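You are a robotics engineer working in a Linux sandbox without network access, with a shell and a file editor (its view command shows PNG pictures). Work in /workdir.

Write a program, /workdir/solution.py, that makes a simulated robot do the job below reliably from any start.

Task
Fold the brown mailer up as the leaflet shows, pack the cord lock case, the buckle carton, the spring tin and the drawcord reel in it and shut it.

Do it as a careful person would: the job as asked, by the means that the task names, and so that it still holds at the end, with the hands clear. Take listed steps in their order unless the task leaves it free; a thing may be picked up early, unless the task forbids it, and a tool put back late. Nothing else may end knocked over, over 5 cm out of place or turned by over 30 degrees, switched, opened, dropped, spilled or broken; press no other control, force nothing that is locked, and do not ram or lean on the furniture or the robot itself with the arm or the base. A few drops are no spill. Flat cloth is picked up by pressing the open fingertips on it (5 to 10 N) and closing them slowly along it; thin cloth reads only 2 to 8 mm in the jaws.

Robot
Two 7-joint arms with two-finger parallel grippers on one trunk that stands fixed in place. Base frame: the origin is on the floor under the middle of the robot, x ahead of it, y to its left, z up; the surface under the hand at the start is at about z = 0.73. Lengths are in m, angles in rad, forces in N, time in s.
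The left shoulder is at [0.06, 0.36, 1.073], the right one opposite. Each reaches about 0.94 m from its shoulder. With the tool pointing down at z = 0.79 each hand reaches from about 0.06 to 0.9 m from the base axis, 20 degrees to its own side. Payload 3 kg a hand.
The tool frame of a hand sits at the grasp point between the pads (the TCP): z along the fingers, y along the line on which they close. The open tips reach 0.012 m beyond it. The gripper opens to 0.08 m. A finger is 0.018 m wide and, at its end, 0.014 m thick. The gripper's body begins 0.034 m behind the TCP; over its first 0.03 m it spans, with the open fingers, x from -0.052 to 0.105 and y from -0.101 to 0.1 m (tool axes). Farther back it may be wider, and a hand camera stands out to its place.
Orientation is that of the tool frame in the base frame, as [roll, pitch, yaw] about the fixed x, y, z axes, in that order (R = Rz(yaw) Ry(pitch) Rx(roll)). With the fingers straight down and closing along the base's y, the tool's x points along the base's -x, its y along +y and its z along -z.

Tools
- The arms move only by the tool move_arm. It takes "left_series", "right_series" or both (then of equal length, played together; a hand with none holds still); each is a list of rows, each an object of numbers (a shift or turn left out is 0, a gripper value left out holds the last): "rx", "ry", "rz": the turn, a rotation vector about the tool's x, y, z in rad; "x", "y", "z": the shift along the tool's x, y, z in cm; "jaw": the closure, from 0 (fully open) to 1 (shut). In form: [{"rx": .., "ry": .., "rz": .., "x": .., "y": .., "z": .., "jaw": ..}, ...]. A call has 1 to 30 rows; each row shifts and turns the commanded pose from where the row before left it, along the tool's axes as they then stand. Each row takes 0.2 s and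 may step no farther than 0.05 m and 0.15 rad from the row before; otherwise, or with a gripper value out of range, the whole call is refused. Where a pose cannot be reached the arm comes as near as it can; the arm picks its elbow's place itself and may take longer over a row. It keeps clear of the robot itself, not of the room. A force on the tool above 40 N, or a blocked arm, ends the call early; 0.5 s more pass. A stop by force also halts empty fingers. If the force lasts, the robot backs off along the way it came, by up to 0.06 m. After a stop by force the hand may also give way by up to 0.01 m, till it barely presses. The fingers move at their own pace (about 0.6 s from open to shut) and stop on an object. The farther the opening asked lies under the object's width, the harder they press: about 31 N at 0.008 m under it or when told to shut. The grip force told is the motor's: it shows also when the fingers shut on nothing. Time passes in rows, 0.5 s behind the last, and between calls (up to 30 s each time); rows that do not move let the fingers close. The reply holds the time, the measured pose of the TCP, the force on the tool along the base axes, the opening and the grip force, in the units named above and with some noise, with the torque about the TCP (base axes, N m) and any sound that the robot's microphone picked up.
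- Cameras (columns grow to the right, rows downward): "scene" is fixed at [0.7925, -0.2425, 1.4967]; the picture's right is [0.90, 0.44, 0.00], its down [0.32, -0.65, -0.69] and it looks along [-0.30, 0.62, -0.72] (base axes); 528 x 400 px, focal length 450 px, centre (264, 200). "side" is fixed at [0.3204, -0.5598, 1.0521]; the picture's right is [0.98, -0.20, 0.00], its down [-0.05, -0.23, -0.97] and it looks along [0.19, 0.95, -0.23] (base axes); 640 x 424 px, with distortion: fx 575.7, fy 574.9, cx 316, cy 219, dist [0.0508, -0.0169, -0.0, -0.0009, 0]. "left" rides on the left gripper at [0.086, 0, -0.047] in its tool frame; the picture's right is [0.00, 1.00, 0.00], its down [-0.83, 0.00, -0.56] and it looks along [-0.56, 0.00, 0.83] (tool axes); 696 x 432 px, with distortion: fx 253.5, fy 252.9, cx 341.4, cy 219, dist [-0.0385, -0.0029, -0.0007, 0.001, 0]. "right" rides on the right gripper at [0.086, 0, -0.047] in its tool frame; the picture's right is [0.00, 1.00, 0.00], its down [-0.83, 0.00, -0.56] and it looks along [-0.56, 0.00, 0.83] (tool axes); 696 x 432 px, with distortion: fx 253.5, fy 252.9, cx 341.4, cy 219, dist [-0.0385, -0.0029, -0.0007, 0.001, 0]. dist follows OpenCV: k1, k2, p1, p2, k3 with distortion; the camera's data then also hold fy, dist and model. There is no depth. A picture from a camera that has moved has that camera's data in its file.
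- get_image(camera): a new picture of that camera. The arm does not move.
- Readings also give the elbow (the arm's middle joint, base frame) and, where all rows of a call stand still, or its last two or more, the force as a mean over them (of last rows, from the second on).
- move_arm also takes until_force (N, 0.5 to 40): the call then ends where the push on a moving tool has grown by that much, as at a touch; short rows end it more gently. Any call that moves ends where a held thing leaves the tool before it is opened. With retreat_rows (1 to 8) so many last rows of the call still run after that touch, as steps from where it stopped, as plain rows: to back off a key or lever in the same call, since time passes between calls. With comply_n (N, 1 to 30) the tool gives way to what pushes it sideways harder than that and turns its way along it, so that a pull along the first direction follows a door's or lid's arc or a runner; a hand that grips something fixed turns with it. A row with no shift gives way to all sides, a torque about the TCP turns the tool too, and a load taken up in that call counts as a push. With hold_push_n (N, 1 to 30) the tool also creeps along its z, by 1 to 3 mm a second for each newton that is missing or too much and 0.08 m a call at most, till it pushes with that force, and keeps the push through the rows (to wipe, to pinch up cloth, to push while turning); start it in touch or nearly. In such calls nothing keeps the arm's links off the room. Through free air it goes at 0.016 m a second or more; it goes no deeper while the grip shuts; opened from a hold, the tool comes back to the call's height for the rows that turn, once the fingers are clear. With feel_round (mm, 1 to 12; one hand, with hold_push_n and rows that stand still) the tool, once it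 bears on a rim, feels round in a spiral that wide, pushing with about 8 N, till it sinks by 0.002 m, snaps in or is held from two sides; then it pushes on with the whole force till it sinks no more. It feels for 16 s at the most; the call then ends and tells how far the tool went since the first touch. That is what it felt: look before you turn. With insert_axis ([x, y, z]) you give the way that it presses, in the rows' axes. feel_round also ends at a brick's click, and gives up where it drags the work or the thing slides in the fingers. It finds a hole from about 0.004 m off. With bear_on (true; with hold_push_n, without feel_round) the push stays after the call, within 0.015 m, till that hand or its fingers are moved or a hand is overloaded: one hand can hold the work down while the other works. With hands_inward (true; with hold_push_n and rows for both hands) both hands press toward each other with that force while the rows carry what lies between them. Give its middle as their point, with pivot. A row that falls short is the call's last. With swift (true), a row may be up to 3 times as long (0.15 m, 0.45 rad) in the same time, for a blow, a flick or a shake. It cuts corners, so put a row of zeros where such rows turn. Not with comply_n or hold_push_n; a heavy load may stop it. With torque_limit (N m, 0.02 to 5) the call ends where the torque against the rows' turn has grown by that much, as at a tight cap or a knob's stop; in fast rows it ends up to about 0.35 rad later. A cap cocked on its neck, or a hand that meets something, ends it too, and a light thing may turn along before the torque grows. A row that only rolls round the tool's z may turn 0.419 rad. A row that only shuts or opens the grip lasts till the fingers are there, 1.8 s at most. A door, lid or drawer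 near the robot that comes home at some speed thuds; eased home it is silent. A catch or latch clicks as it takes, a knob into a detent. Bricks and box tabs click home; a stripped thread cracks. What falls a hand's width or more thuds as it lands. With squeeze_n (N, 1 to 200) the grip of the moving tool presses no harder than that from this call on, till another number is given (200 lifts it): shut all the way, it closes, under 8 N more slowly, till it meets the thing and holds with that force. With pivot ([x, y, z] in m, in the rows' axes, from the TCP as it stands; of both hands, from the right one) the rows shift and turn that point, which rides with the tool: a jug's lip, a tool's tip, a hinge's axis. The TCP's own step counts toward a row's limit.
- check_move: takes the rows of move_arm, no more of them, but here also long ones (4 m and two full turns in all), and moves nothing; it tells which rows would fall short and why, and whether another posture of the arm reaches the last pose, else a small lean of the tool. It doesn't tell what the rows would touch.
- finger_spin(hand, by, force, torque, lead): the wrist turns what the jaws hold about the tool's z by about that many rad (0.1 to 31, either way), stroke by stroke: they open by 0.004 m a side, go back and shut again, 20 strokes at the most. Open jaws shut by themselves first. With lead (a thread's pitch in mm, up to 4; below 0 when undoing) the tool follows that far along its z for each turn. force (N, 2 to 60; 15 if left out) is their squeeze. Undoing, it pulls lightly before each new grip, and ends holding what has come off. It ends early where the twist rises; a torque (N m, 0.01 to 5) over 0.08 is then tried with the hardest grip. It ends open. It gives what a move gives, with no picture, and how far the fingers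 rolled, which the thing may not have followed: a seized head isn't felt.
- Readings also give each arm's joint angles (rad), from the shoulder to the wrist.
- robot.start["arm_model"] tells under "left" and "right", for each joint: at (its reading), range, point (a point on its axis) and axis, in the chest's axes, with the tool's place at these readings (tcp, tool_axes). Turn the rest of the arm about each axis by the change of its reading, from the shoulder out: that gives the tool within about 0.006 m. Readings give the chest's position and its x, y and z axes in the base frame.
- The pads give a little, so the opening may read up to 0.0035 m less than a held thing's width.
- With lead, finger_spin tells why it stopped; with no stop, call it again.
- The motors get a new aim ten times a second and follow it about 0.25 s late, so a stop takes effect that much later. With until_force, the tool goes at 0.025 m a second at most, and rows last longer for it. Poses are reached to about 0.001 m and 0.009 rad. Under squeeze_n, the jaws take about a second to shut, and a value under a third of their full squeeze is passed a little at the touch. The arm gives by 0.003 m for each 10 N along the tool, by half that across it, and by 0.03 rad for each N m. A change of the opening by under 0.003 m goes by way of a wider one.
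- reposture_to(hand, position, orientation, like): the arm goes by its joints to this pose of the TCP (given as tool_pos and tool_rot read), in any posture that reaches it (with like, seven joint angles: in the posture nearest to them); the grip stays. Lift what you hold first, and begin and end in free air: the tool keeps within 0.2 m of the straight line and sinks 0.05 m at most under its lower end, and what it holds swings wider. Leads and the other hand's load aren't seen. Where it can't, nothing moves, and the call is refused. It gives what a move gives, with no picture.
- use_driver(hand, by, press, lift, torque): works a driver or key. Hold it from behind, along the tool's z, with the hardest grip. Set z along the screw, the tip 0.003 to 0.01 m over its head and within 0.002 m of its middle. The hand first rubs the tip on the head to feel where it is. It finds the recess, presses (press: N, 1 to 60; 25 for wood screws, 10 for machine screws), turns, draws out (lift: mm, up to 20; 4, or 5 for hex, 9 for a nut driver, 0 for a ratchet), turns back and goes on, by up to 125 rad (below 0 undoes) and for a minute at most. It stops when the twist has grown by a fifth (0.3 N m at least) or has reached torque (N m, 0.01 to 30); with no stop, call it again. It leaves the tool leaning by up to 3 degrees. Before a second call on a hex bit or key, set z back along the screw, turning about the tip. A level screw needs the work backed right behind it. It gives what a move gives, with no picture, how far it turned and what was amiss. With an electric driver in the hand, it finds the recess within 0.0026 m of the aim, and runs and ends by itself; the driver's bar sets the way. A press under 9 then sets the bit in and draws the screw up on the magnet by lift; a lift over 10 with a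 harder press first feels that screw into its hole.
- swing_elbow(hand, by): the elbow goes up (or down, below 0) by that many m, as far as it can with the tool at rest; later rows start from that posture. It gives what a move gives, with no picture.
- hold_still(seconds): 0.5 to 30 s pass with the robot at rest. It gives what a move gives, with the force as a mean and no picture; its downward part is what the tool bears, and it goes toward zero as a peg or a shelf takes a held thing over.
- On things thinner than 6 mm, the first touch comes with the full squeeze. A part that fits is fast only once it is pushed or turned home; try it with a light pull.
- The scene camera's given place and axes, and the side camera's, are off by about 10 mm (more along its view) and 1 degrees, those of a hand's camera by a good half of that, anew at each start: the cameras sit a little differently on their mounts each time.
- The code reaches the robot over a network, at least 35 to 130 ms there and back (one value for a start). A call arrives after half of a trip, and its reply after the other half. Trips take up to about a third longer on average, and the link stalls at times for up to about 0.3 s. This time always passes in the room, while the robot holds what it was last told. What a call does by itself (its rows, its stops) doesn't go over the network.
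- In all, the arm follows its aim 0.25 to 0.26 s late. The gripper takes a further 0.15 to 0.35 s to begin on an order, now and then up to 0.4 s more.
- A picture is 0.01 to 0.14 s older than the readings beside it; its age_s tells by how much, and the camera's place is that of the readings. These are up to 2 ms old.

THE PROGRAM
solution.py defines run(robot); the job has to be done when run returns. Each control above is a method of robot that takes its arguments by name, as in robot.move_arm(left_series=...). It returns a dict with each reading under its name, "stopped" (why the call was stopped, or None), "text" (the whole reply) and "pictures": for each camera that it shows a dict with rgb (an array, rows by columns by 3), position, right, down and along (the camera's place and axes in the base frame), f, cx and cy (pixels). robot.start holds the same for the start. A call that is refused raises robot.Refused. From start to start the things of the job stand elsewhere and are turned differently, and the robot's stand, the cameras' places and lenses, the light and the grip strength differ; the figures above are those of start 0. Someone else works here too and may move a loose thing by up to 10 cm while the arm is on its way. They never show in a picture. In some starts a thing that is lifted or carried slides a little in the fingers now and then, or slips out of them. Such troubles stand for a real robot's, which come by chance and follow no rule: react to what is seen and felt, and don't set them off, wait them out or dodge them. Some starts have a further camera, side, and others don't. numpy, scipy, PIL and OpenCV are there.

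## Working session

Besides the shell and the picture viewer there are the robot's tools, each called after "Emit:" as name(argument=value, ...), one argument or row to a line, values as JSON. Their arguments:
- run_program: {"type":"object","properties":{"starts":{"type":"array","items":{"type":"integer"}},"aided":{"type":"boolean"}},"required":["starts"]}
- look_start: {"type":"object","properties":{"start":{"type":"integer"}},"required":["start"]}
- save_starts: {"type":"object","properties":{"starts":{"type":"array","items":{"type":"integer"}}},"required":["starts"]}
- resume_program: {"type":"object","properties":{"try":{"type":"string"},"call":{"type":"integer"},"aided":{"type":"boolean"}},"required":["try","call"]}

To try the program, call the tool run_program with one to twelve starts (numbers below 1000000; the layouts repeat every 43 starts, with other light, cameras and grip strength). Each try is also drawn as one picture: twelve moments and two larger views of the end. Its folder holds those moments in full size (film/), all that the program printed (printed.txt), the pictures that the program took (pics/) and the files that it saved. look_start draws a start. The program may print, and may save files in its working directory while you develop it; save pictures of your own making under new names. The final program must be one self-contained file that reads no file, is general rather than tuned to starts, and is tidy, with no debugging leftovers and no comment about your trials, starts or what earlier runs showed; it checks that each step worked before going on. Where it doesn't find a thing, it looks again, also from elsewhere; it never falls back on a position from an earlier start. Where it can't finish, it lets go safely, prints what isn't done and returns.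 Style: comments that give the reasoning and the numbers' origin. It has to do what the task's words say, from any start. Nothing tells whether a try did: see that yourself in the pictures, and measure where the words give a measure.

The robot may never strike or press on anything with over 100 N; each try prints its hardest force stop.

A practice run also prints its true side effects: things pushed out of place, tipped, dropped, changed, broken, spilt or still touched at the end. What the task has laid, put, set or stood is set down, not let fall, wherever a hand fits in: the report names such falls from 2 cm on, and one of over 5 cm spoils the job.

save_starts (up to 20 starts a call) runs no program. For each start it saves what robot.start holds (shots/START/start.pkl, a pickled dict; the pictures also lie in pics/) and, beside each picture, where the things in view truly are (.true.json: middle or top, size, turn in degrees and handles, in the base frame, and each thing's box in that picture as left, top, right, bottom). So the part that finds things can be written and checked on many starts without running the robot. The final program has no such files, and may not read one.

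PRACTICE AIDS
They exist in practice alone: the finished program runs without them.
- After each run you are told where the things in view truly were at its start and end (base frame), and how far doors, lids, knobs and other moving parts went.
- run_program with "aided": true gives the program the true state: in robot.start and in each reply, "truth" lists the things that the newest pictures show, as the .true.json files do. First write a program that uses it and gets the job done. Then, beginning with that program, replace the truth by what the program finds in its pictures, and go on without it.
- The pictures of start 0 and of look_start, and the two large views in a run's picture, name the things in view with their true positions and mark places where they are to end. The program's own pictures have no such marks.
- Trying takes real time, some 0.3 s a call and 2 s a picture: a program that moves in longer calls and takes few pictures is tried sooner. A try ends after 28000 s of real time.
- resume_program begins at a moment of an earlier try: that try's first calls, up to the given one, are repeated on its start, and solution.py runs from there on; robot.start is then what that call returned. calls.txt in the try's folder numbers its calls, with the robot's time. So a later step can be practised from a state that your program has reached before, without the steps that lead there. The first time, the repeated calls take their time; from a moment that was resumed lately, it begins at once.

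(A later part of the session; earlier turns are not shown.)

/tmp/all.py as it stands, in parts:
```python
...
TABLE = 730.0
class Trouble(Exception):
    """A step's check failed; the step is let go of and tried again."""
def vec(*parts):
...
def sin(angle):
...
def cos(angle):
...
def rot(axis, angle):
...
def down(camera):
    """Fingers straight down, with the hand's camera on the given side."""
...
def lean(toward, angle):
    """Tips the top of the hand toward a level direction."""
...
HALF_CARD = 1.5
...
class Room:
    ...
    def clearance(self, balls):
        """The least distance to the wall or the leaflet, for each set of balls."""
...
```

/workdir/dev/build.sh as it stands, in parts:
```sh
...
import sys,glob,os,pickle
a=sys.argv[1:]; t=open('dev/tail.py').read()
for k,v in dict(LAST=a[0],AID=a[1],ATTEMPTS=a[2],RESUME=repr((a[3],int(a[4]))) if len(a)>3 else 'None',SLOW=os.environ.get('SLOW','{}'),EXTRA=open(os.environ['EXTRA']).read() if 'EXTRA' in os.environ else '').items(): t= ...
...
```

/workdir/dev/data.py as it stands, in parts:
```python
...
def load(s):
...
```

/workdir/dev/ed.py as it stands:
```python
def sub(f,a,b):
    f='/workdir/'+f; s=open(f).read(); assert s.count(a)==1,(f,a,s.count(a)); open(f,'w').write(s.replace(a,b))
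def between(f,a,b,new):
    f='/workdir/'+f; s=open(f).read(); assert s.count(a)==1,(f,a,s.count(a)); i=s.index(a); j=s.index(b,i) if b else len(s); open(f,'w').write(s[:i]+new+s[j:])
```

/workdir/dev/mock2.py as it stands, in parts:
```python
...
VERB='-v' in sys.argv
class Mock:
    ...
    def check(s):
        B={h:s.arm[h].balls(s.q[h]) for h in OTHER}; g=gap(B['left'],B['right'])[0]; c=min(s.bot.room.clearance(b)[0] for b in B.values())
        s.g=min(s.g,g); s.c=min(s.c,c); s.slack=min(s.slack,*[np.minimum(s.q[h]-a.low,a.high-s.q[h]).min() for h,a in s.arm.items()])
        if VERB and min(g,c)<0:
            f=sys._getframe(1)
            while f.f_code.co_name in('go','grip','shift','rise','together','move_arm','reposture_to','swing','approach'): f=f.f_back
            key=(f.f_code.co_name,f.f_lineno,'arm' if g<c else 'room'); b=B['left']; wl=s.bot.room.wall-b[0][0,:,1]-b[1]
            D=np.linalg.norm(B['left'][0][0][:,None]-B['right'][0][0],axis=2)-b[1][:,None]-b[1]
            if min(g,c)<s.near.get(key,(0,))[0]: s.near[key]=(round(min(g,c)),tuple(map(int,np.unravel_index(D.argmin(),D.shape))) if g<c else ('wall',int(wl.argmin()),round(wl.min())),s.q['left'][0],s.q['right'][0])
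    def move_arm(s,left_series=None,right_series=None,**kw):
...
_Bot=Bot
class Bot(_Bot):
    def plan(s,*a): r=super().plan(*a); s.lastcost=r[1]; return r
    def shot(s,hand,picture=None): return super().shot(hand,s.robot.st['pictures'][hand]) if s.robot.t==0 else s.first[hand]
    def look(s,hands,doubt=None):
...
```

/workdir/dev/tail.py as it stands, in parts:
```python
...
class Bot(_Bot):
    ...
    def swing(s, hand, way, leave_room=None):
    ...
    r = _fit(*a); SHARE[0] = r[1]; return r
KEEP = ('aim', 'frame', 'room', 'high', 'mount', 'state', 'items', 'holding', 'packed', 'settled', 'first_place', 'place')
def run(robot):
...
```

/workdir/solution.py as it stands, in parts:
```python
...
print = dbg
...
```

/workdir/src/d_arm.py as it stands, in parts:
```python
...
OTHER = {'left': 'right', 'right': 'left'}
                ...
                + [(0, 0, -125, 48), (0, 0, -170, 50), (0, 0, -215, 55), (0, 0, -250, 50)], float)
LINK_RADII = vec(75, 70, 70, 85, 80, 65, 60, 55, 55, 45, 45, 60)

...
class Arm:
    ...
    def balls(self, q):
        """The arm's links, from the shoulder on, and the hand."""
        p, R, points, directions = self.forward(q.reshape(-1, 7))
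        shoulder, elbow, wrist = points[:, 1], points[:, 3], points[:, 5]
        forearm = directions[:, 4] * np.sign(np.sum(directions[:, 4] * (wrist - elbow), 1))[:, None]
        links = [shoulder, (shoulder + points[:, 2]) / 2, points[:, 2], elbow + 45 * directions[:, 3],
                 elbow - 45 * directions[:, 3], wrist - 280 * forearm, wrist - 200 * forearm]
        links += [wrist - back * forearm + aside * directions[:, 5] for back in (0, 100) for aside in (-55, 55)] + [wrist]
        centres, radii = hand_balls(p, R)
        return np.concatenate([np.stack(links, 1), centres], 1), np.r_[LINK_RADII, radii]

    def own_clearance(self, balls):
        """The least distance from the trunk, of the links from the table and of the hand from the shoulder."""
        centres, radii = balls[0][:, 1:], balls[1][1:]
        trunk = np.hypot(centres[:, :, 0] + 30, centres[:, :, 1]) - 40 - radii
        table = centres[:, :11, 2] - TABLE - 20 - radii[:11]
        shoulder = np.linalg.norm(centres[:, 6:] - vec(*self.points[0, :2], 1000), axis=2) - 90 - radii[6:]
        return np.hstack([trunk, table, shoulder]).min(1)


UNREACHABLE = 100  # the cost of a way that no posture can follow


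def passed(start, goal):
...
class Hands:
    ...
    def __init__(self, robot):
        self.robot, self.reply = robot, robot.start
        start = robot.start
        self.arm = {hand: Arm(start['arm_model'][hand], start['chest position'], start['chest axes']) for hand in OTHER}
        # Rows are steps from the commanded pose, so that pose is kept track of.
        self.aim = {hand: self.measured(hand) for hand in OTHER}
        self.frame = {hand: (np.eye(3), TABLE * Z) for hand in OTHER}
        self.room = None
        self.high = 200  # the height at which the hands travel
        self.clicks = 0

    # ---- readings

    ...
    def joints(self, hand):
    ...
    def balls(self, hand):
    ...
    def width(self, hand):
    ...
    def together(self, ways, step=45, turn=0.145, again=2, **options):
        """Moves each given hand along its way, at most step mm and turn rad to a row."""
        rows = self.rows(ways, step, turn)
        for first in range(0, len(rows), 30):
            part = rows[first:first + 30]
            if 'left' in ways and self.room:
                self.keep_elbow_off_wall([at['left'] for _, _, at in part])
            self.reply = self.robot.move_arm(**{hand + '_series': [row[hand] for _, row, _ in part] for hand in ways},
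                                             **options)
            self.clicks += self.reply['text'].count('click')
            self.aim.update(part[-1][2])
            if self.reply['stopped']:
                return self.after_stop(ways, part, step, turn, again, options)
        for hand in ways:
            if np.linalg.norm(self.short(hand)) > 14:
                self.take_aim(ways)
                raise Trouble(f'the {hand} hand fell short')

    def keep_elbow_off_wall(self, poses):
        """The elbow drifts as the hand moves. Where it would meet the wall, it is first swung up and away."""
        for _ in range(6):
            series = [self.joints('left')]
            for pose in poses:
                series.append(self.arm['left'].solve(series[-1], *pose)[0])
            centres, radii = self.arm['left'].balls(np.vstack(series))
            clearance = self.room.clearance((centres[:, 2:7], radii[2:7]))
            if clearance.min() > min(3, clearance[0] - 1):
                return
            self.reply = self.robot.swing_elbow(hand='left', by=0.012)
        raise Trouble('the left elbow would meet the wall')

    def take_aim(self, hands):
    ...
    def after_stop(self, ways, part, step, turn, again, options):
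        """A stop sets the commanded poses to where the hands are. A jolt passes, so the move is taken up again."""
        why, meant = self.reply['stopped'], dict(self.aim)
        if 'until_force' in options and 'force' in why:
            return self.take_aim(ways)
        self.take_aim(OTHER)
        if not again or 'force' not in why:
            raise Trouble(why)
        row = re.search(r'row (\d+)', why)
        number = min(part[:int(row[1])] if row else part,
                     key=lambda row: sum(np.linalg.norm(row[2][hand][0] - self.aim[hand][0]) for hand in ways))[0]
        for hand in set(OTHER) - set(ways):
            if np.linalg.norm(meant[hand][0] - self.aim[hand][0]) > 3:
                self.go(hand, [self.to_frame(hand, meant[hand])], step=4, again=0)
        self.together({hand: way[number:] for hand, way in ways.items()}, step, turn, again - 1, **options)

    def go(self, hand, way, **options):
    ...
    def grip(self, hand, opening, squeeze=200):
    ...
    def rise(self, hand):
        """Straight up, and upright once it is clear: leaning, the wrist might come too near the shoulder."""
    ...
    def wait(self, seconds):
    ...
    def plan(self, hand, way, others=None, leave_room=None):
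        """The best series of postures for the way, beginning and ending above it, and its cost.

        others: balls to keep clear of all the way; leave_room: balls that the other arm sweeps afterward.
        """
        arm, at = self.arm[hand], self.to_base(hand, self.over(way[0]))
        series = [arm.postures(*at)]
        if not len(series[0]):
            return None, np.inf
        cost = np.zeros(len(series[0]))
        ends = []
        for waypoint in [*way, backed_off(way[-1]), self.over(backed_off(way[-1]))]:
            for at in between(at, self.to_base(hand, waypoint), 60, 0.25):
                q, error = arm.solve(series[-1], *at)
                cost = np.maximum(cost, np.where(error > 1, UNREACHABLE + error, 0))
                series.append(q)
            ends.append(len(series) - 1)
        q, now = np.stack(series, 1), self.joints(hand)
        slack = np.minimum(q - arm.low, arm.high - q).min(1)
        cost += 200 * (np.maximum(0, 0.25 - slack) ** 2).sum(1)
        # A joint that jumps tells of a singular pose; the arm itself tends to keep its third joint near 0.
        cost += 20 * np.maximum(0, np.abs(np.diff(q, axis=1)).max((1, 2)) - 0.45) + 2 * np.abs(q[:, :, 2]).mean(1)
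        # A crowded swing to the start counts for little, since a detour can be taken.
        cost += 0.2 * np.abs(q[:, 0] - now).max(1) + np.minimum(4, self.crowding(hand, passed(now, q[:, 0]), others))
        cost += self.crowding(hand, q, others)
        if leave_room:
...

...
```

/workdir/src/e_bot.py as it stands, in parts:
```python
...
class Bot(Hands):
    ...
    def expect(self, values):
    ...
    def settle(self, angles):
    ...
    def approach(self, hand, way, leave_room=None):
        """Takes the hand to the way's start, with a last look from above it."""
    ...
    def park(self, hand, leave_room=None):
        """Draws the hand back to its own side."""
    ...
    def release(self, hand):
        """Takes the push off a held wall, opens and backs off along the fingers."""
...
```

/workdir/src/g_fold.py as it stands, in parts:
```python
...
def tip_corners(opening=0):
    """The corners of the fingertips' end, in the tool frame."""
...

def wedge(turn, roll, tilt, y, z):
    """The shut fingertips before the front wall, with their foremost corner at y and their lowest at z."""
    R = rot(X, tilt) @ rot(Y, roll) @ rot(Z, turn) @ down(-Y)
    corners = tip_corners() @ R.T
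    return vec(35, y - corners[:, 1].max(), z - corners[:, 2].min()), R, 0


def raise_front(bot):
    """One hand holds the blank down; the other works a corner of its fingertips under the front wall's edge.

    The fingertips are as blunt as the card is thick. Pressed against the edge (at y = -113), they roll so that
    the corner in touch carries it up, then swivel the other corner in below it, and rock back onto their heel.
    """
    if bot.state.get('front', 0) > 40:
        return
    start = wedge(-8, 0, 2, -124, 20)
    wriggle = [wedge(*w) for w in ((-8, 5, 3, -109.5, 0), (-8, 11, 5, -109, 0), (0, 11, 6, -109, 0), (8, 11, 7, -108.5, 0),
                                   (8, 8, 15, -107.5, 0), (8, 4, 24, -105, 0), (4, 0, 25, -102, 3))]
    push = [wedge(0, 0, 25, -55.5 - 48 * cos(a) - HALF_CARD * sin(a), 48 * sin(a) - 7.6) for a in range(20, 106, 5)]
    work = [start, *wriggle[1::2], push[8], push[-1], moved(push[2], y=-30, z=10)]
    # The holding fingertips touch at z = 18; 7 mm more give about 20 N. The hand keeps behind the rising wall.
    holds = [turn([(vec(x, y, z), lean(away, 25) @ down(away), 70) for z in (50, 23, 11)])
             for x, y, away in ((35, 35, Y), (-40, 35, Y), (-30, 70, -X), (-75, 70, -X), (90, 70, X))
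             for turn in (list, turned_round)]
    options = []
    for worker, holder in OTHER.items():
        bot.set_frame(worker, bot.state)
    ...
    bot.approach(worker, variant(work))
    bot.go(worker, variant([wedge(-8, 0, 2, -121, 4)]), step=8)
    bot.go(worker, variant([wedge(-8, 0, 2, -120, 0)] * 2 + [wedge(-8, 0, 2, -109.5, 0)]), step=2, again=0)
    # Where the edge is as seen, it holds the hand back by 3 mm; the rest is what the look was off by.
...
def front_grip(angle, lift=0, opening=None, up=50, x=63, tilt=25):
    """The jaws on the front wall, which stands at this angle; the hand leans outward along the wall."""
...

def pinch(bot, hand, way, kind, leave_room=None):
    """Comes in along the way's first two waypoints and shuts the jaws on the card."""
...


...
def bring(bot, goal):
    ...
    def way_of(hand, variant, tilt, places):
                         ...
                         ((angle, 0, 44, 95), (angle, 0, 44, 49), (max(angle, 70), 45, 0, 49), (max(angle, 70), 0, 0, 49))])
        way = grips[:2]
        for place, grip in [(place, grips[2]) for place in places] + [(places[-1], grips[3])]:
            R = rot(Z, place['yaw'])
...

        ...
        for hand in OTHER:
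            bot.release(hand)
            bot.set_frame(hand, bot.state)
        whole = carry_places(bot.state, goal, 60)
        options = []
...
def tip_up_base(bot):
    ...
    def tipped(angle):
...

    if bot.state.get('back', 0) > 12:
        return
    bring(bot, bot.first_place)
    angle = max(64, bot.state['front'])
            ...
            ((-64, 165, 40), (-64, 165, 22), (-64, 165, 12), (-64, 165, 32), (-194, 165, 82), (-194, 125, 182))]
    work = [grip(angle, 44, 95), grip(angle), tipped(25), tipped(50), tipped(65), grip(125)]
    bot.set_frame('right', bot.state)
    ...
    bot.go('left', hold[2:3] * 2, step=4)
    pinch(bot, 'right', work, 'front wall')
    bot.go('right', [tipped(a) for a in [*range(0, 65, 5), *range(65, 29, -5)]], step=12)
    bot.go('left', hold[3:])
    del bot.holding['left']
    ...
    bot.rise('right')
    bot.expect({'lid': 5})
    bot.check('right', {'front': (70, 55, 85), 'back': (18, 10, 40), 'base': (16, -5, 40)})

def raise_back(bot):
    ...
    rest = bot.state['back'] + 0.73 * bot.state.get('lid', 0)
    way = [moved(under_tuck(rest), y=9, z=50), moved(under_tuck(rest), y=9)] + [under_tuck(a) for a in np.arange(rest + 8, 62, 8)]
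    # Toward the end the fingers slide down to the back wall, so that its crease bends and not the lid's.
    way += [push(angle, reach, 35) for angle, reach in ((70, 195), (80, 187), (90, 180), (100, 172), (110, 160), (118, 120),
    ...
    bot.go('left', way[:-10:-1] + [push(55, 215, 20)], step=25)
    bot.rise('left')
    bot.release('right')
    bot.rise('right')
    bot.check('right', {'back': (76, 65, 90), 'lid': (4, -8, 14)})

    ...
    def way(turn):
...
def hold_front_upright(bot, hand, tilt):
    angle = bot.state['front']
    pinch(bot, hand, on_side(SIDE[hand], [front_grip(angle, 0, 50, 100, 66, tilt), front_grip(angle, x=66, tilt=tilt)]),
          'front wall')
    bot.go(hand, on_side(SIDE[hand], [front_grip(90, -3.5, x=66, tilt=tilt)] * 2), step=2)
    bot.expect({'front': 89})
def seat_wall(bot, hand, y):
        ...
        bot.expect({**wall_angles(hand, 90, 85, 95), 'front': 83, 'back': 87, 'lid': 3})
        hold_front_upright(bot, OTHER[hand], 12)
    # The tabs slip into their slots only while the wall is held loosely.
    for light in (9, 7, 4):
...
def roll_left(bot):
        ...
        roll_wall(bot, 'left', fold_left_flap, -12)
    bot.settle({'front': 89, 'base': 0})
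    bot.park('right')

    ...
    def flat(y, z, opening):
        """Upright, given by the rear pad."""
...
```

```bash
cd /workdir/dev; cat > /tmp/e.py <<'E'
from ed import *
# --- the arm's model: base column and shoulder drum
sub('src/d_arm.py',"LINK_RADII = vec(75, 70, 70, 85, 80, 65, 60, 55, 55, 45, 45, 60)",
"# The balls on the arm: three on its column, two on its shoulder, then upper arm, elbow, forearm and wrist.\nLINK_RADII = vec(85, 72, 72, 72, 72, 70, 70, 85, 80, 65, 60, 55, 55, 45, 45, 60)\nUPPER_ARM, FOREARM, WRIST = 5, 10, 16")
between('src/d_arm.py',"        links = [shoulder, (shoulder","        links += [wrist - back",
"""        links = [shoulder - below * Z for below in (290, 200, 110)] + [shoulder + s * directions[:, 1] for s in (-65, 65)]
        links += [(shoulder + points[:, 2]) / 2, points[:, 2], elbow + 45 * directions[:, 3], elbow - 45 * directions[:, 3],
                  wrist - 280 * forearm, wrist - 200 * forearm]
""")
between('src/d_arm.py',"        centres, radii = balls[0][:, 1:], balls[1][1:]","\n\nUNREACHABLE",
'''        centres, radii = balls
        trunk = np.hypot(centres[:, :, 0] + 30, centres[:, :, 1]) - 40 - radii
        table = centres[:, :, 2] - TABLE - 20 - radii
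        shoulder = np.linalg.norm(centres - vec(*self.points[0, :2], 1000), axis=2) - 90 - radii
        return np.hstack([trunk[:, UPPER_ARM:], table[:, UPPER_ARM:WRIST], shoulder[:, FOREARM + 1:]]).min(1)
''')
sub('src/d_arm.py',"(centres[:, 2:7], radii[2:7])","(centres[:, UPPER_ARM:FOREARM + 1], radii[UPPER_ARM:FOREARM + 1])")
sub('src/d_arm.py',"        # A crowded swing to the start","        # With the wrist straight, the elbow has to swing to turn the hand, and it is hard to tell how far.\n        cost += 20 * np.maximum(0, 0.3 - np.abs(q[:, :, 5]).min(1))\n        # A crowded swing to the start")
# --- front wall: two-finger ratchet
between('src/g_fold.py',"def wedge(","    work = [start",
'''def wedge(turn, roll, tilt, y, z):
    """The fingertips, 36 mm apart, before the front wall, with their foremost corner at y and their lowest at z."""
    R = rot(X, tilt) @ rot(Y, roll) @ rot(Z, turn) @ down(-Y)
    corners = tip_corners(36) @ R.T
    return vec(48, y - corners[:, 1].max(), z - corners[:, 2].min()), R, 36


def raise_front(bot):
    """One hand holds the blank down; the other works its fingertips under the front wall's edge.

    The fingertips are too blunt to slip under card that lies flat. So one is pressed against the edge (at
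    y = -113) and carries it up by 12 mm as the hand rolls; the hand then swivels the other in below it.
    """
    if bot.state.get('front', 0) > 40:
        return
    start = wedge(-5, 0, 2, -124, 20)
    wriggle = [wedge(*w) for w in ((-5, 5, 3, -109.5, 0), (-5, 11, 5, -108.5, 0), (0, 12, 6, -108, 0), (6, 12, 7, -107, 0),
                                   (6, 8, 15, -105.5, 0), (5, 3, 24, -104, 0), (2, 0, 25, -102, 3))]
    push = [wedge(0, 0, 25, -55.5 - 48 * cos(a) - HALF_CARD * sin(a), 48 * sin(a) - 7.6) for a in range(20, 106, 5)]
''')
sub('src/g_fold.py',"wedge(-8, 0, 2, -121, 4)","wedge(-5, 0, 2, -121, 4)")
sub('src/g_fold.py',"[wedge(-8, 0, 2, -120, 0)] * 2 + [wedge(-8, 0, 2, -109.5, 0)]","[wedge(-5, 0, 2, -120, 0)] * 2 + [wedge(-5, 0, 2, -109.5, 0)]")
sub('src/g_fold.py',"work = [start, *wriggle[1::2],","work = [start, *wriggle,")
# --- back wall
between('src/g_fold.py',"    # Toward the end the fingers slide","    bot.rise('left')\n    bot.release('right')\n    bot.rise('right')\n    bot.check('right', {'back'",
'''    # The farther out they push, the more of the load is on the lid's crease, which must not give. So they slide
    # inward as soon as the hand has room behind the lid, and again once its camera clears the tuck's end.
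    inward = [push(*p) for p in ((62, 195, 38), (67, 165, 42), (75, 145, 40), (88, 140, 38), (100, 140, 38), (114, 140, 40),
                                 (110, 112, 43), (114, 90, 42), (124, 80, 37), (130, 80, 35), (136, 80, 35))]
    bot.approach('left', way + inward)
    bot.go('left', way[1:] + inward[:-1], step=18)
    bot.go('left', inward[-1:], step=5)
    bot.wait(12)
    bot.expect({'back': 74})
    bot.go('left', inward[::-1] + [push(55, 215, 20)], step=25)
''')
sub('src/g_fold.py',"np.arange(rest + 8, 62, 8)","np.arange(rest + 8, 58, 8)")
E
cp /tmp/e.py /workdir/dev/t1.py; python3 t1.py; LAST=3 python3 mock2.py 4 18 & LAST=3 python3 mock2.py 10 8; wait; LAST=2 python3 mock2.py -v 4
```

```text
10 X389/490 Y32 sim 113 cpu 19 [] ('right', 10, array([-35.,  35.]))  2:c13g2 3:c14
4 X420/490 Y34 sim 127 cpu 21 [b] ('left', 8, array([40., 35.]))  3:c13
8 X420/490 Y78 sim 120 cpu 17 [] ('right', 11, array([-30.,  70.]))  2:c14g5
18 X401/490 Y24 sim 135 cpu 19 [s] ('right', 13, array([-35.,  35.]))  1:c11r1 2:c14g-3 3:c14
0 finding the things sim 18 cpu 5.3 cost 8.2 gap 102 room 15 slack 0.13 jump 0.00
1 making room sim 15 cpu 1.4 cost 8.0 gap 357 room 51 slack 0.15 jump 0.45
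2 raising the front wall sim 42 cpu 6.9 cost 7.8 gap 35 room 40 slack 0.18 jump 0.46
4 X420/490 Y34 sim 74 cpu 14 [b] ('left', 8, array([40., 35.])) 
```

```bash
cd /workdir/dev; sed -i 's/if VERB and min(g,c)<0:/if VERB and min(g,c)<12:/; s/if min(g,c)<s.near.get(key,(0,))\[0\]/if min(g,c)<s.near.get(key,(12,))[0]/' mock2.py; LAST=3 python3 mock2.py -v 18 > /tmp/a.txt & LAST=3 python3 mock2.py -v 10 8; wait; cat /tmp/a.txt; python3 - <<'E'
from data import *
for s in range(43):
    st,T,m=load(s); print(s,{k:round(v) for k,v in m.items()},end='; ')
E
```

```text
0 finding the things sim 18 cpu 4.9 cost 3.3 gap 70 room 29 slack 0.11 jump 0.00
1 making room sim 0 cpu 0.1 cost 0.0 gap 999 room 999 slack 9.00 jump 0.00
      ('raise_front', 1317, 'arm') (8, (15, 29), array([ 0.5,  0.5, -0. ,  2.4,  0.4,  0.7, -2.9]), array([ 0.7,  0.3,  0.5,  2.3, -0.3,  0.6, -2. ]))
      ('raise_front', 1325, 'arm') (9, (31, 29), array([ 0.5,  0.5, -0. ,  2.4,  0.4,  0.7, -2.9]), array([ 0.8,  0.7,  0.3,  2.2, -0.6,  0.4, -1.8]))
      ('raise_front', 1328, 'arm') (8, (11, 11), array([ 0.5,  0.5, -0. ,  2.4,  0.4,  0.7, -2.9]), array([ 0.9,  0.7,  0.3,  2.1, -0.6,  0.6, -1.8]))
      ('raise_front', 1329, 'arm') (2, (11, 11), array([ 0.5,  0.5, -0. ,  2.4,  0.4,  0.7, -2.9]), array([ 1.2,  0.6, -0.1,  2.1, -1.1,  0.3, -1.2]))
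      ('raise_front', 1331, 'arm') (2, (11, 11), array([ 0.5,  0.5, -0. ,  2.4,  0.4,  0.7, -2.9]), array([ 1.2,  0.6, -0.1,  2.1, -1.1,  0.3, -1.2]))
2 raising the front wall sim 48 cpu 11.3 cost 13.4 gap 2 room 52 slack 0.10 jump 0.28
3 bending the back crease sim 48 cpu 4.1 cost 13.7 gap 41 room 55 slack 0.27 jump 0.49
10 X389/490 Y32 sim 113 cpu 21 [] ('right', 10, array([-35.,  35.]))  2:c13g2 3:c14
0 finding the things sim 18 cpu 5.2 cost 3.9 gap 106 room 15 slack 0.12 jump 0.00
1 making room sim 0 cpu 0.1 cost 0.0 gap 999 room 999 slack 9.00 jump 0.00
      ('raise_front', 1317, 'arm') (6, (8, 37), array([ 0.3,  0.5,  0. ,  2.3,  0.9,  0.5, -2.5]), array([ 0.1,  0.9,  1.3,  2. , -1. ,  1.1, -0.8]))
      ('raise_front', 1332, 'arm') (5, (8, 37), array([ 0.3,  0.5,  0. ,  2.3,  0.9,  0.5, -2.5]), array([ 0.1,  0.8,  1.3,  2. , -0.9,  1.1, -0.9]))
      ('park', 938, 'arm') (5, (8, 37), array([ 0.3,  0.5,  0. ,  2.3,  0.9,  0.5, -2.5]), array([ 0.1,  0.8,  1.3,  2. , -0.9,  1.1, -0.9]))
2 raising the front wall sim 48 cpu 9.5 cost 13.7 gap 5 room 100 slack 0.11 jump 0.25
3 bending the back crease sim 54 cpu 5.8 cost 8.8 gap 40 room 40 slack 0.43 jump 0.33
8 X420/490 Y78 sim 120 cpu 21 [] ('right', 11, array([-30.,  70.]))  2:c14g5
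0 finding the things sim 18 cpu 5.0 cost 4.9 gap 101 room 18 slack 0.10 jump 0.00
      ('pick', 1110, 'room') (1, ('wall', 31, 1), array([ 0.9,  0.7, -1. ,  2.2,  0.2,  0.5,  1.3]), array([ 0.4, -0.7,  0. ,  2.8,  0. ,  1. , -1.2]))
      ('pick', 1123, 'room') (1, ('wall', 31, 1), array([ 0.9,  0.7, -1. ,  2.2,  0.2,  0.5,  1.3]), array([ 0.4, -0.7,  0. ,  2.8,  0. ,  1. , -1.2]))
      ('pick', 1124, 'room') (1, ('wall', 31, 1), array([ 0.7,  0.9, -0.8,  2.2,  0.3,  0.4,  1.4]), array([ 0.4, -0.7,  0. ,  2.8,  0. ,  1. , -1.2]))
      ('pick', 1125, 'room') (1, ('wall', 31, 1), array([ 0.7,  0.9, -0.8,  2.2,  0.3,  0.3,  1.4]), array([ 0.4, -0.7,  0. ,  2.8,  0. ,  1. , -1.2]))
      ('pick', 1128, 'room') (1, ('wall', 31, 1), array([ 0.7,  0.9, -0.8,  2.2,  0.3,  0.3,  1.4]), array([ 0.4, -0.7,  0. ,  2.8,  0. ,  1. , -1.2]))
1 making room sim 15 cpu 2.8 cost 11.4 gap 218 room 1 slack 0.25 jump 0.15
      ('raise_front', 1317, 'arm') (-3, (11, 29), array([-0. ,  0.6,  0.6,  2.4, -0.2,  0.6, -2.5]), array([ 1. ,  0.1,  0.2,  2.4, -0. ,  0.7, -1.9]))
      ('raise_front', 1325, 'arm') (9, (31, 29), array([-0. ,  0.6,  0.6,  2.4, -0.2,  0.6, -2.5]), array([ 1.1,  0.6,  0.1,  2.3, -0.3,  0.3, -1.7]))
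      ('raise_front', 1328, 'arm') (4, (11, 11), array([-0. ,  0.6,  0.6,  2.4, -0.2,  0.6, -2.5]), array([ 1.2,  0.6,  0. ,  2.2, -0.3,  0.6, -1.6]))
      ('raise_front', 1329, 'arm') (5, (11, 11), array([-0. ,  0.6,  0.6,  2.4, -0.2,  0.6, -2.5]), array([ 1.6,  0.5, -0.4,  2.3, -0.8,  0.3, -1.1]))
      ('raise_front', 1331, 'arm') (5, (11, 11), array([-0. ,  0.6,  0.6,  2.4, -0.2,  0.6, -2.5]), array([ 1.6,  0.5, -0.4,  2.3, -0.8,  0.3, -1.1]))
      ('raise_front', 1332, 'arm') (1, (11, 29), array([-0. ,  0.6,  0.6,  2.4, -0.2,  0.6, -2.5]), array([ 1.4,  0.1, -0.1,  2.4,  0. ,  0.7, -1.8]))
      ('park', 938, 'arm') (1, (11, 29), array([-0. ,  0.6,  0.6,  2.4, -0.2,  0.6, -2.5]), array([ 1.4,  0.1, -0.1,  2.4,  0. ,  0.7, -1.8]))
2 raising the front wall sim 48 cpu 10.6 cost 14.3 gap -3 room 47 slack 0.10 jump 0.22
3 bending the back crease sim 54 cpu 5.1 cost 14.0 gap 31 room 40 slack 0.27 jump 0.50
18 X401/490 Y24 sim 135 cpu 23 [s] ('right', 13, array([-35.,  35.]))  1:c11r1 2:c14g-3 3:c14
0 {'x': 448, 'y': 131, 'yaw': -64}; 1 {'x': 407, 'y': 123, 'yaw': -76}; 2 {'x': 510, 'y': 26, 'yaw': -126}; 3 {'x': 573, 'y': 222, 'yaw': 127}; 4 {'x': 500, 'y': 119, 'yaw': -157}; 5 {'x': 419, 'y': 108, 'yaw': -68}; 6 {'x': 447, 'y': 231, 'yaw': -178}; 7 {'x': 448, 'y': 136, 'yaw': -129}; 8 {'x': 416, 'y': 180, 'yaw': -114}; 9 {'x': 499, 'y': 141, 'yaw': -46}; 10 {'x': 393, 'y': 119, 'yaw': -79}; 11 {'x': 592, 'y': 103, 'yaw': 160}; 12 {'x': 372, 'y': 156, 'yaw': -92}; 13 {'x': 483, 'y': 67, 'yaw': -59}; 14 {'x': 445, 'y': 42, 'yaw': -105}; 15 {'x': 559, 'y': 171, 'yaw': 37}; 16 {'x': 457, 'y': 111, 'yaw': 151}; 17 {'x': 532, 'y': 79, 'yaw': -78}; 18 {'x': 334, 'y': 74, 'yaw': -91}; 19 {'x': 561, 'y': 145, 'yaw': -144}; 20 {'x': 464, 'y': 171, 'yaw': -118}; 21 {'x': 497, 'y':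 201, 'yaw': -149}; 22 {'x': 480, 'y': 83, 'yaw': -106}; 23 {'x': 490, 'y': 133, 'yaw': -97}; 24 {'x': 426, 'y': 24, 'yaw': -117}; 25 {'x': 576, 'y': 192, 'yaw': -145}; 26 {'x': 431, 'y': 149, 'yaw': -72}; 27 {'x': 461, 'y': 128, 'yaw': -147}; 28 {'x': 497, 'y': 129, 'yaw': -98}; 29 {'x': 566, 'y': 79, 'yaw': -153}; 30 {'x': 456, 'y': 84, 'yaw': -53}; 31 {'x': 478, 'y': 167, 'yaw': -109}; 32 {'x': 492, 'y': 31, 'yaw': -87}; 33 {'x': 571, 'y': 129, 'yaw': -99}; 34 {'x': 552, 'y': 150, 'yaw': -81}; 35 {'x': 527, 'y': 53, 'yaw': -159}; 36 {'x': 588, 'y': 97, 'yaw': -178}; 37 {'x': 550, 'y': 130, 'yaw': -69}; 38 {'x': 539, 'y': 151, 'yaw': 162}; 39 {'x': 427, 'y': 137, 'yaw': -32}; 40 {'x': 438, 'y': 76, 'yaw': 142}; 41 {'x': 464, 'y': 125, 'yaw': 144}; 42 {'x': 490, 'y': 55, 'yaw': -160}; 
```

```bash
cd /workdir/dev; cat > t1.py <<'E'
from ed import *
# shun postures in which an arm was blocked
sub('src/d_arm.py',"        self.clicks = 0\n","        self.clicks = 0\n        self.shunned = {hand: [] for hand in OTHER}  # postures in which the arm was held up\n")
sub('src/d_arm.py',"""                self.take_aim(ways)
                raise Trouble(f'the {hand} hand fell short')""","""                self.take_aim(ways)
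                self.shun([hand])
                raise Trouble(f'the {hand} hand fell short')""")
sub('src/d_arm.py',"""        raise Trouble('the left elbow would meet the wall')
""","""        self.shun(['left'])
        raise Trouble('the left elbow would meet the wall')

    def shun(self, hands):
        for hand in hands:
            self.shunned[hand].append(self.joints(hand))
""")
between('src/d_arm.py',"        if 'until_force' in options and","        row = re.search",
"""        self.take_aim(OTHER)
        if 'blocked' in why:
            self.shun(ways)
        # Card that gives way in the jaws is reported as having left them.
        passing = 'force' in why or ('left the tool' in why and all(self.width(hand) > 1.5 for hand in ways))
        if not (again and passing):
            raise Trouble(why)
""")
sub('src/d_arm.py',"        # A crowded swing to the start","        cost += 10 * sum(np.abs(q - bad).max(2).min(1) < 0.3 for bad in self.shunned[hand])\n        # A crowded swing to the start")
# holds for the front wall
between('src/g_fold.py',"    holds = [turn(","    options = []",
"""    holds = [turn([(vec(x, y, z), lean(away, 25) @ down(away), 60) for z in (50, 23, 11)]) for x, y, away in
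             ((35, 35, Y), (-40, 35, Y), (-60, 28, Y - X), (60, 28, Y + X), (-30, 66, -X), (-75, 66, -X), (80, 66, X))
             for turn in (list, turned_round)]
""")
# rocked base
sub('src/g_fold.py',"def pinch(bot,",'''def rocked(state, way):
    """Waypoints on the front wall, where the lid's weight has rocked the base up about the back crease."""
    Q, hinge = rot(X, -state.get('base', 0)), vec(0, 55.5, HALF_CARD)
    return [(hinge + Q @ (p - hinge), Q @ R, opening) for p, R, opening in way]


def pinch(bot,''')
sub('src/g_fold.py',"        way = grips[:2]\n","        way = rocked(bot.state, grips[:2])\n")
sub('src/g_fold.py',"    if bot.state.get('back', 0) > 12:\n        return\n    bring","    if bot.state.get('back', 0) > 12 and bot.state['front'] > 62:\n        return\n    bring")
sub('src/g_fold.py',"work = [grip(angle, 44, 95), grip(angle), tipped(25)","work = rocked(bot.state, [grip(angle, 44, 95), grip(angle)]) + [tipped(25)")
sub('src/g_fold.py',"""    pinch(bot, 'right', work, 'front wall')
""","""    pinch(bot, 'right', work, 'front wall')
    bot.expect({'base': 14, 'back': 14, 'lid': 5})
""")
sub('src/g_fold.py',"    bot.expect({'lid': 5})\n    bot.check('right', {'front': (70, 55, 85)","    bot.check('right', {'front': (70, 62, 85)")
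# changeover
sub('src/g_fold.py',"front_grip(angle, 0, 50, 100, 66, tilt), front_grip(angle, x=66, tilt=tilt)]","front_grip(angle, 0, 50, 100, 68, tilt), front_grip(angle, x=68, tilt=tilt)]")
sub('src/g_fold.py',"front_grip(90, -3.5, x=66, tilt=tilt)","front_grip(90, -3.5, x=68, tilt=tilt)")
sub('src/g_fold.py',"        hold_front_upright(bot, OTHER[hand], 12)\n","""        try:
            hold_front_upright(bot, OTHER[hand], 20)
        except (Trouble, bot.robot.Refused):
            hold_front_upright(bot, OTHER[hand], 27)
""")
sub('dev/tail.py',"KEEP = ('aim',","KEEP = ('shunned', 'aim',")
E
python3 t1.py; grep -n until_force ../src/*.py; LAST=2 python3 mock2.py 18 8 10 26 20 > /tmp/a.txt & LAST=1 python3 mock2.py -v 27;  python3 mock2.py -v 1; wait; cat /tmp/a.txt
```

```text
0 finding the things sim 18 cpu 7.3 cost 6.2 gap 115 room 63 slack 0.13 jump 0.00
{'spring tin': {'x': 438.0, 'y': 526.0, 'yaw': 0}, 'cord lock case': {'x': 576.0, 'y': 405.0, 'yaw': 103.0}, 'buckle carton': {'x': 705.0, 'y': 430.0, 'yaw': -157.0}, 'drawcord reel': {'x': 464.0, 'y': 341.0, 'yaw': 0}} 604.0 262.0
[('<module>', 71), ('make_room', 1210), ('shift_item', 65), ('shift_item', 1188), ('pick', 1119), ('swing', 825)] {'left': array([[-0.1, -0.6,  0. ,  2.7,  0. ,  1. , -0.1]]), 'right': array([[ 0.4, -0.3, -0.1,  2.5, -0. ,  1. , -1.2]])}
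27 X353/488 Y84 sim 18 cpu 9 [b]   !!1 the left arm cannot reach
0 finding the things sim 18 cpu 6.0 cost 3.7 gap 49 room 79 slack 0.23 jump 0.00
1 making room sim 15 cpu 1.4 cost 2.6 gap 319 room 15 slack 0.47 jump 0.12
      ('raise_front', 1338, 'arm') (9, (11, 11), array([-0.4,  0.8,  0.8,  2.2, -0.5,  0.8,  1. ]), array([ 0.7,  0.7,  0.5,  2.1, -0.8,  0.6, -1.7]))
      ('raise_front', 1339, 'arm') (7, (11, 11), array([-0.4,  0.8,  0.8,  2.2, -0.5,  0.8,  1. ]), array([ 0.9,  0.6,  0.2,  2.1, -1.3,  0.4, -1.2]))
      ('raise_front', 1341, 'arm') (7, (11, 11), array([-0.4,  0.8,  0.8,  2.2, -0.5,  0.8,  1. ]), array([ 0.9,  0.6,  0.2,  2.1, -1.3,  0.4, -1.2]))
2 raising the front wall sim 48 cpu 12.9 cost 13.0 gap 7 room 15 slack 0.23 jump 0.33
3 bending the back crease sim 47 cpu 3.7 cost 8.4 gap 40 room 107 slack 0.37 jump 0.32
4 raising the back wall sim 42 cpu 0.9 cost 3.3 gap 31 room 52 slack 0.38 jump 0.48
5 folding in the left ears sim 73 cpu 2.9 cost 9.2 gap 55 room 36 slack 0.10 jump 0.51
6 folding in the right ears sim 70 cpu 2.9 cost 5.3 gap 53 room 101 slack 0.17 jump 0.41
      ('seat_wall', 1736, 'arm') (-8, (11, 28), array([ 0.8,  0.4, -0.2,  2.5,  1.4,  0.4, -2.3]), array([ 0.8,  0.2, -0.1,  2.2,  0. ,  0.7,  0.7]))
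7 rolling in the right wall sim 49 cpu 1.4 cost 41.3 gap -8 room 100 slack 0.00 jump 0.59
8 rolling in the left wall sim 51 cpu 2.2 cost 4.5 gap 14 room 40 slack 0.27 jump 0.40
9 packing the spring tin sim 21 cpu 3.1 cost 1.7 gap 244 room 62 slack 0.27 jump 0.18
10 packing the cord lock case sim 23 cpu 1.5 cost 2.1 gap 244 room 53 slack 0.27 jump 0.46
11 packing the buckle carton sim 23 cpu 2.4 cost 1.7 gap 266 room 53 slack 0.27 jump 0.25
12 packing the drawcord reel sim 21 cpu 2.3 cost 5.4 gap 285 room 19 slack 0.27 jump 0.33
13 bending the tuck sim 27 cpu 1.6 cost 0.6 gap 149 room 40 slack 0.27 jump 0.27
14 bending the left wing sim 17 cpu 0.4 cost 0.3 gap 155 room 54 slack 0.45 jump 0.18
15 bending the right wing sim 29 cpu 0.6 cost 0.2 gap 155 room 73 slack 0.49 jump 0.26
16 shutting the lid sim 44 cpu 1.4 cost 0.6 gap 39 room 64 slack 0.49 jump 0.23
1 X420/490 Y84 sim 617 cpu 48 [c] ('right', 12, array([40., 35.]))  2:c13g7 7:c41g-8s0.00
18 X401/490 Y24 sim 81 cpu 22 [s] ('right', 13, array([-60.,  28.]))  1:c11r1 2:c16g-12
8 X420/490 Y78 sim 63 cpu 15 [] ('right', 10, array([-60.,  28.]))  2:c11g3
10 X389/490 Y32 sim 66 cpu 20 [] ('right', 10, array([-35.,  35.]))  2:c13g2
26 X420/490 Y30 sim 60 cpu 17 [] ('right', 10, array([-35.,  35.])) 
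20 X403/490 Y128 sim 75 cpu 16 [s] ('right', 4, array([-75.,  66.]))  1:c27s0.01j0.7
```

```bash
cd /workdir/dev; cat > t1.py <<'E'
from ed import *
sub('src/g_fold.py',"""    bot.release(hand)
    bot.rise(hand)
    # Where clicks were missed""","""    bot.park(OTHER[hand])
    bot.release(hand)
    bot.rise(hand)
    # Where clicks were missed""")
sub('src/g_fold.py',"""    bot.settle({'front': 89, 'base': 0})
    bot.park('right')""","""    bot.settle({'front': 89, 'base': 0})""")
sub('dev/mock2.py',"    def shot(s,hand,picture=None)","""    def swing(s,hand,way,leave_room=None):
        if VERB:
            s.rise(hand); others=s.balls(OTHER[hand]); q,c=_Bot.plan(s,hand,way,others,leave_room)
            if c>9 and q is not None:
                a=s.arm[hand]; b=a.balls(q); f=sys._getframe(1)
                while f.f_code.co_name in('approach','pinch'): f=f.f_back
                D=np.linalg.norm(b[0][:,:,None]-others[0][0],axis=3)-b[1][:,None]-others[1]; sl=np.minimum(q-a.low,a.high-q)
                print('      swing',f.f_code.co_name,hand,f'{c:.0f} n{len(q)} slack {sl.min():.2f}@',*np.unravel_index(sl.argmin(),sl.shape),f'q6 {np.abs(q[:,5]).min():.2f} jump {np.abs(np.diff(q,axis=0)).max():.2f} own {a.own_clearance(b).min():.0f}@{a.own_clearance(b).argmin()} room {s.room.clearance(b).min():.0f}@{s.room.clearance(b).argmin()} gap {D.min():.0f}@',*np.unravel_index(D.argmin(),D.shape),q[0],q[len(q)//2])
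        super().swing(hand,way,leave_room)
    def shot(s,hand,picture=None)""")
E
python3 t1.py; (LAST=1 python3 mock2.py -v 20 27; LAST=2 python3 mock2.py -v 18) > /tmp/a.txt &  LAST=8 python3 mock2.py -v 1; wait; cat /tmp/a.txt
```

```text
0 finding the things sim 18 cpu 6.7 cost 3.7 gap 49 room 79 slack 0.23 jump 0.00
1 making room sim 15 cpu 1.8 cost 2.6 gap 319 room 15 slack 0.47 jump 0.12
      swing raise_front right 13 n19 slack 0.65@ 17 3 q6 0.41 jump 0.58 own 86@14 room 343@7 gap 7@ 12 11 11 [ 0.3  0.3  0.9  2.2 -0.3  0.7 -2.1] [ 1.   0.6  0.2  2.2 -1.3  0.5 -1. ]
      ('raise_front', 1338, 'arm') (9, (11, 11), array([-0.4,  0.8,  0.8,  2.2, -0.5,  0.8,  1. ]), array([ 0.7,  0.7,  0.5,  2.1, -0.8,  0.6, -1.7]))
      ('raise_front', 1339, 'arm') (7, (11, 11), array([-0.4,  0.8,  0.8,  2.2, -0.5,  0.8,  1. ]), array([ 0.9,  0.6,  0.2,  2.1, -1.3,  0.4, -1.2]))
      ('raise_front', 1341, 'arm') (7, (11, 11), array([-0.4,  0.8,  0.8,  2.2, -0.5,  0.8,  1. ]), array([ 0.9,  0.6,  0.2,  2.1, -1.3,  0.4, -1.2]))
2 raising the front wall sim 48 cpu 16.6 cost 13.0 gap 7 room 15 slack 0.23 jump 0.33
3 bending the back crease sim 47 cpu 3.8 cost 8.4 gap 40 room 107 slack 0.37 jump 0.32
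4 raising the back wall sim 42 cpu 1.4 cost 3.3 gap 31 room 52 slack 0.38 jump 0.48
      swing hold_lid right 9 n16 slack 0.10@ 0 6 q6 0.86 jump 0.30 own 88@0 room 166@9 gap 282@ 15 7 8 [-1.2 -0.3  1.8  2.1  0.4  1.   2. ] [-1.9 -0.5  2.3  2.   1.5  1.1  1.2]
5 folding in the left ears sim 73 cpu 5.9 cost 9.2 gap 55 room 36 slack 0.10 jump 0.51
6 folding in the right ears sim 70 cpu 4.6 cost 5.3 gap 53 room 101 slack 0.17 jump 0.41
      swing fold_right_flap right 41 n47 slack 0.00@ 28 6 q6 0.00 jump 0.79 own -9@29 room 228@5 gap 48@ 36 33 18 [-1.4  0.6  2.   2.4 -0.6  1.1 -0.6] [-0.   0.4  0.7  2.5  0.1  0.2  1.1]
      swing hold_front_upright left 9 n12 slack 0.24@ 8 3 q6 0.25 jump 0.75 own 127@7 room 87@11 gap 25@ 5 31 28 [ 0.6 -0.3 -0.1  2.5 -0.   0.9 -1.1] [ 0.8  0.2 -0.2  2.6  1.5  0.3 -2.5]
7 rolling in the right wall sim 55 cpu 2.9 cost 41.3 gap 14 room 40 slack 0.00 jump 0.59
8 rolling in the left wall sim 44 cpu 2.3 cost 4.5 gap 14 room 40 slack 0.27 jump 0.40
1 X420/490 Y84 sim 413 cpu 46 [c] ('right', 12, array([40., 35.]))  2:c13g7 7:c41s0.00
0 finding the things sim 18 cpu 6.5 cost 6.4 gap 73 room 100 slack 0.16 jump 0.00
      swing pick left 27 n18 slack 0.01@ 1 3 q6 0.16 jump 0.72 own 7@0 room 129@15 gap 246@ 13 8 12 [-0.7 -0.9  1.   3.   0.9  1.  -0.9] [-2.2 -0.5  2.4  2.6  0.9  0.4 -1.6]
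1 making room sim 15 cpu 1.8 cost 26.9 gap 225 room 100 slack 0.01 jump 0.68
20 X403/490 Y128 sim 33 cpu 8 [s]   1:c27s0.01j0.7
0 finding the things sim 18 cpu 6.4 cost 6.2 gap 115 room 63 slack 0.13 jump 0.00
      swing pick left 125 n19 slack 0.12@ 18 3 q6 0.21 jump 0.33 own 92@13 room -9@5 gap 384@ 0 8 12 [ 0.1  0.5 -0.3  1.8  0.1  0.9 -1.1] [-0.2  0.5  0.1  2.2  0.6  0.4 -1.8]
{'spring tin': {'x': 438.0, 'y': 526.0, 'yaw': 0}, 'cord lock case': {'x': 576.0, 'y': 405.0, 'yaw': 103.0}, 'buckle carton': {'x': 705.0, 'y': 430.0, 'yaw': -157.0}, 'drawcord reel': {'x': 464.0, 'y': 341.0, 'yaw': 0}} 604.0 262.0
[('<module>', 80), ('make_room', 1210), ('shift_item', 74), ('shift_item', 1188), ('pick', 1119), ('swing', 63), ('swing', 825)] {'left': array([[-0.1, -0.6,  0. ,  2.7,  0. ,  1. , -0.1]]), 'right': array([[ 0.4, -0.3, -0.1,  2.5, -0. ,  1. , -1.2]])}
27 X353/488 Y84 sim 18 cpu 8 [b]   !!1 the left arm cannot reach
0 finding the things sim 18 cpu 6.4 cost 4.9 gap 101 room 18 slack 0.10 jump 0.00
      swing pick left 11 n16 slack 0.50@ 13 6 q6 0.32 jump 0.26 own 98@6 room 1@7 gap 213@ 13 8 12 [ 0.9  0.3 -1.   2.2  0.4  0.8  1.2] [ 0.8  0.8 -0.9  2.2  0.3  0.4  1.5]
      ('pick', 1120, 'room') (1, ('wall', 31, 1), array([ 0.9,  0.7, -1. ,  2.2,  0.2,  0.5,  1.3]), array([ 0.4, -0.7,  0. ,  2.8,  0. ,  1. , -1.2]))
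      ('pick', 1133, 'room') (1, ('wall', 31, 1), array([ 0.9,  0.7, -1. ,  2.2,  0.2,  0.5,  1.3]), array([ 0.4, -0.7,  0. ,  2.8,  0. ,  1. , -1.2]))
      ('pick', 1134, 'room') (1, ('wall', 31, 1), array([ 0.7,  0.9, -0.8,  2.2,  0.3,  0.4,  1.4]), array([ 0.4, -0.7,  0. ,  2.8,  0. ,  1. , -1.2]))
      ('pick', 1135, 'room') (1, ('wall', 31, 1), array([ 0.7,  0.9, -0.8,  2.2,  0.3,  0.3,  1.4]), array([ 0.4, -0.7,  0. ,  2.8,  0. ,  1. , -1.2]))
      ('pick', 1138, 'room') (1, ('wall', 31, 1), array([ 0.7,  0.9, -0.8,  2.2,  0.3,  0.3,  1.4]), array([ 0.4, -0.7,  0. ,  2.8,  0. ,  1. , -1.2]))
1 making room sim 15 cpu 2.2 cost 11.4 gap 218 room 1 slack 0.25 jump 0.15
      swing raise_front left 12 n11 slack 0.27@ 0 3 q6 0.36 jump 0.24 own 144@5 room 48@7 gap 232@ 0 33 31 [ 0.2 -0.3  0.5  2.8  0.2  0.6 -1.9] [ 0.2  0.4  0.4  2.6  0.8  0.4 -2.6]
      swing raise_front right 16 n19 slack 0.62@ 17 3 q6 0.36 jump 0.44 own 24@16 room 296@6 gap -7@ 0 29 11 [ 0.7  0.1  0.6  2.4 -0.1  0.7 -1.9] [ 1.3  0.6 -0.   2.2 -1.   0.5 -0.8]
      ('raise_front', 1327, 'arm') (-9, (15, 29), array([ 0.2,  0.4,  0.4,  2.6,  0.8,  0.4, -2.6]), array([ 0.7,  0.2,  0.6,  2.4, -0.2,  0.6, -1.8]))
      ('raise_front', 1329, 'arm') (7, (31, 29), array([ 0.2,  0.4,  0.4,  2.6,  0.8,  0.4, -2.6]), array([ 0.9,  0.6,  0.3,  2.3, -0.6,  0.3, -1.5]))
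      ('raise_front', 1335, 'arm') (1, (31, 29), array([ 0.2,  0.4,  0.4,  2.6,  0.8,  0.4, -2.6]), array([ 0.9,  0.6,  0.3,  2.3, -0.6,  0.3, -1.5]))
      ('raise_front', 1338, 'arm') (-12, (11, 11), array([ 0.2,  0.4,  0.4,  2.6,  0.8,  0.4, -2.6]), array([ 1. ,  0.6,  0.3,  2.2, -0.6,  0.6, -1.5]))
      ('raise_front', 1339, 'arm') (-6, (11, 11), array([ 0.2,  0.4,  0.4,  2.6,  0.8,  0.4, -2.6]), array([ 1.2,  0.5, -0.1,  2.3, -1. ,  0.4, -1. ]))
      ('raise_front', 1341, 'arm') (-6, (11, 11), array([ 0.2,  0.4,  0.4,  2.6,  0.8,  0.4, -2.6]), array([ 1.2,  0.5, -0.1,  2.3, -1. ,  0.4, -1. ]))
      ('raise_front', 1342, 'arm') (-2, (11, 29), array([ 0.2,  0.4,  0.4,  2.6,  0.8,  0.4, -2.6]), array([ 1. ,  0.1,  0.3,  2.4, -0. ,  0.7, -1.8]))
      ('park', 948, 'arm') (-2, (11, 29), array([ 0.2,  0.4,  0.4,  2.6,  0.8,  0.4, -2.6]), array([ 1. ,  0.1,  0.3,  2.4, -0. ,  0.7, -1.8]))
2 raising the front wall sim 48 cpu 16.7 cost 15.6 gap -12 room 48 slack 0.25 jump 0.25
18 X401/490 Y24 sim 81 cpu 25 [s] ('right', 13, array([-60.,  28.]))  1:c11r1 2:c16g-12
```

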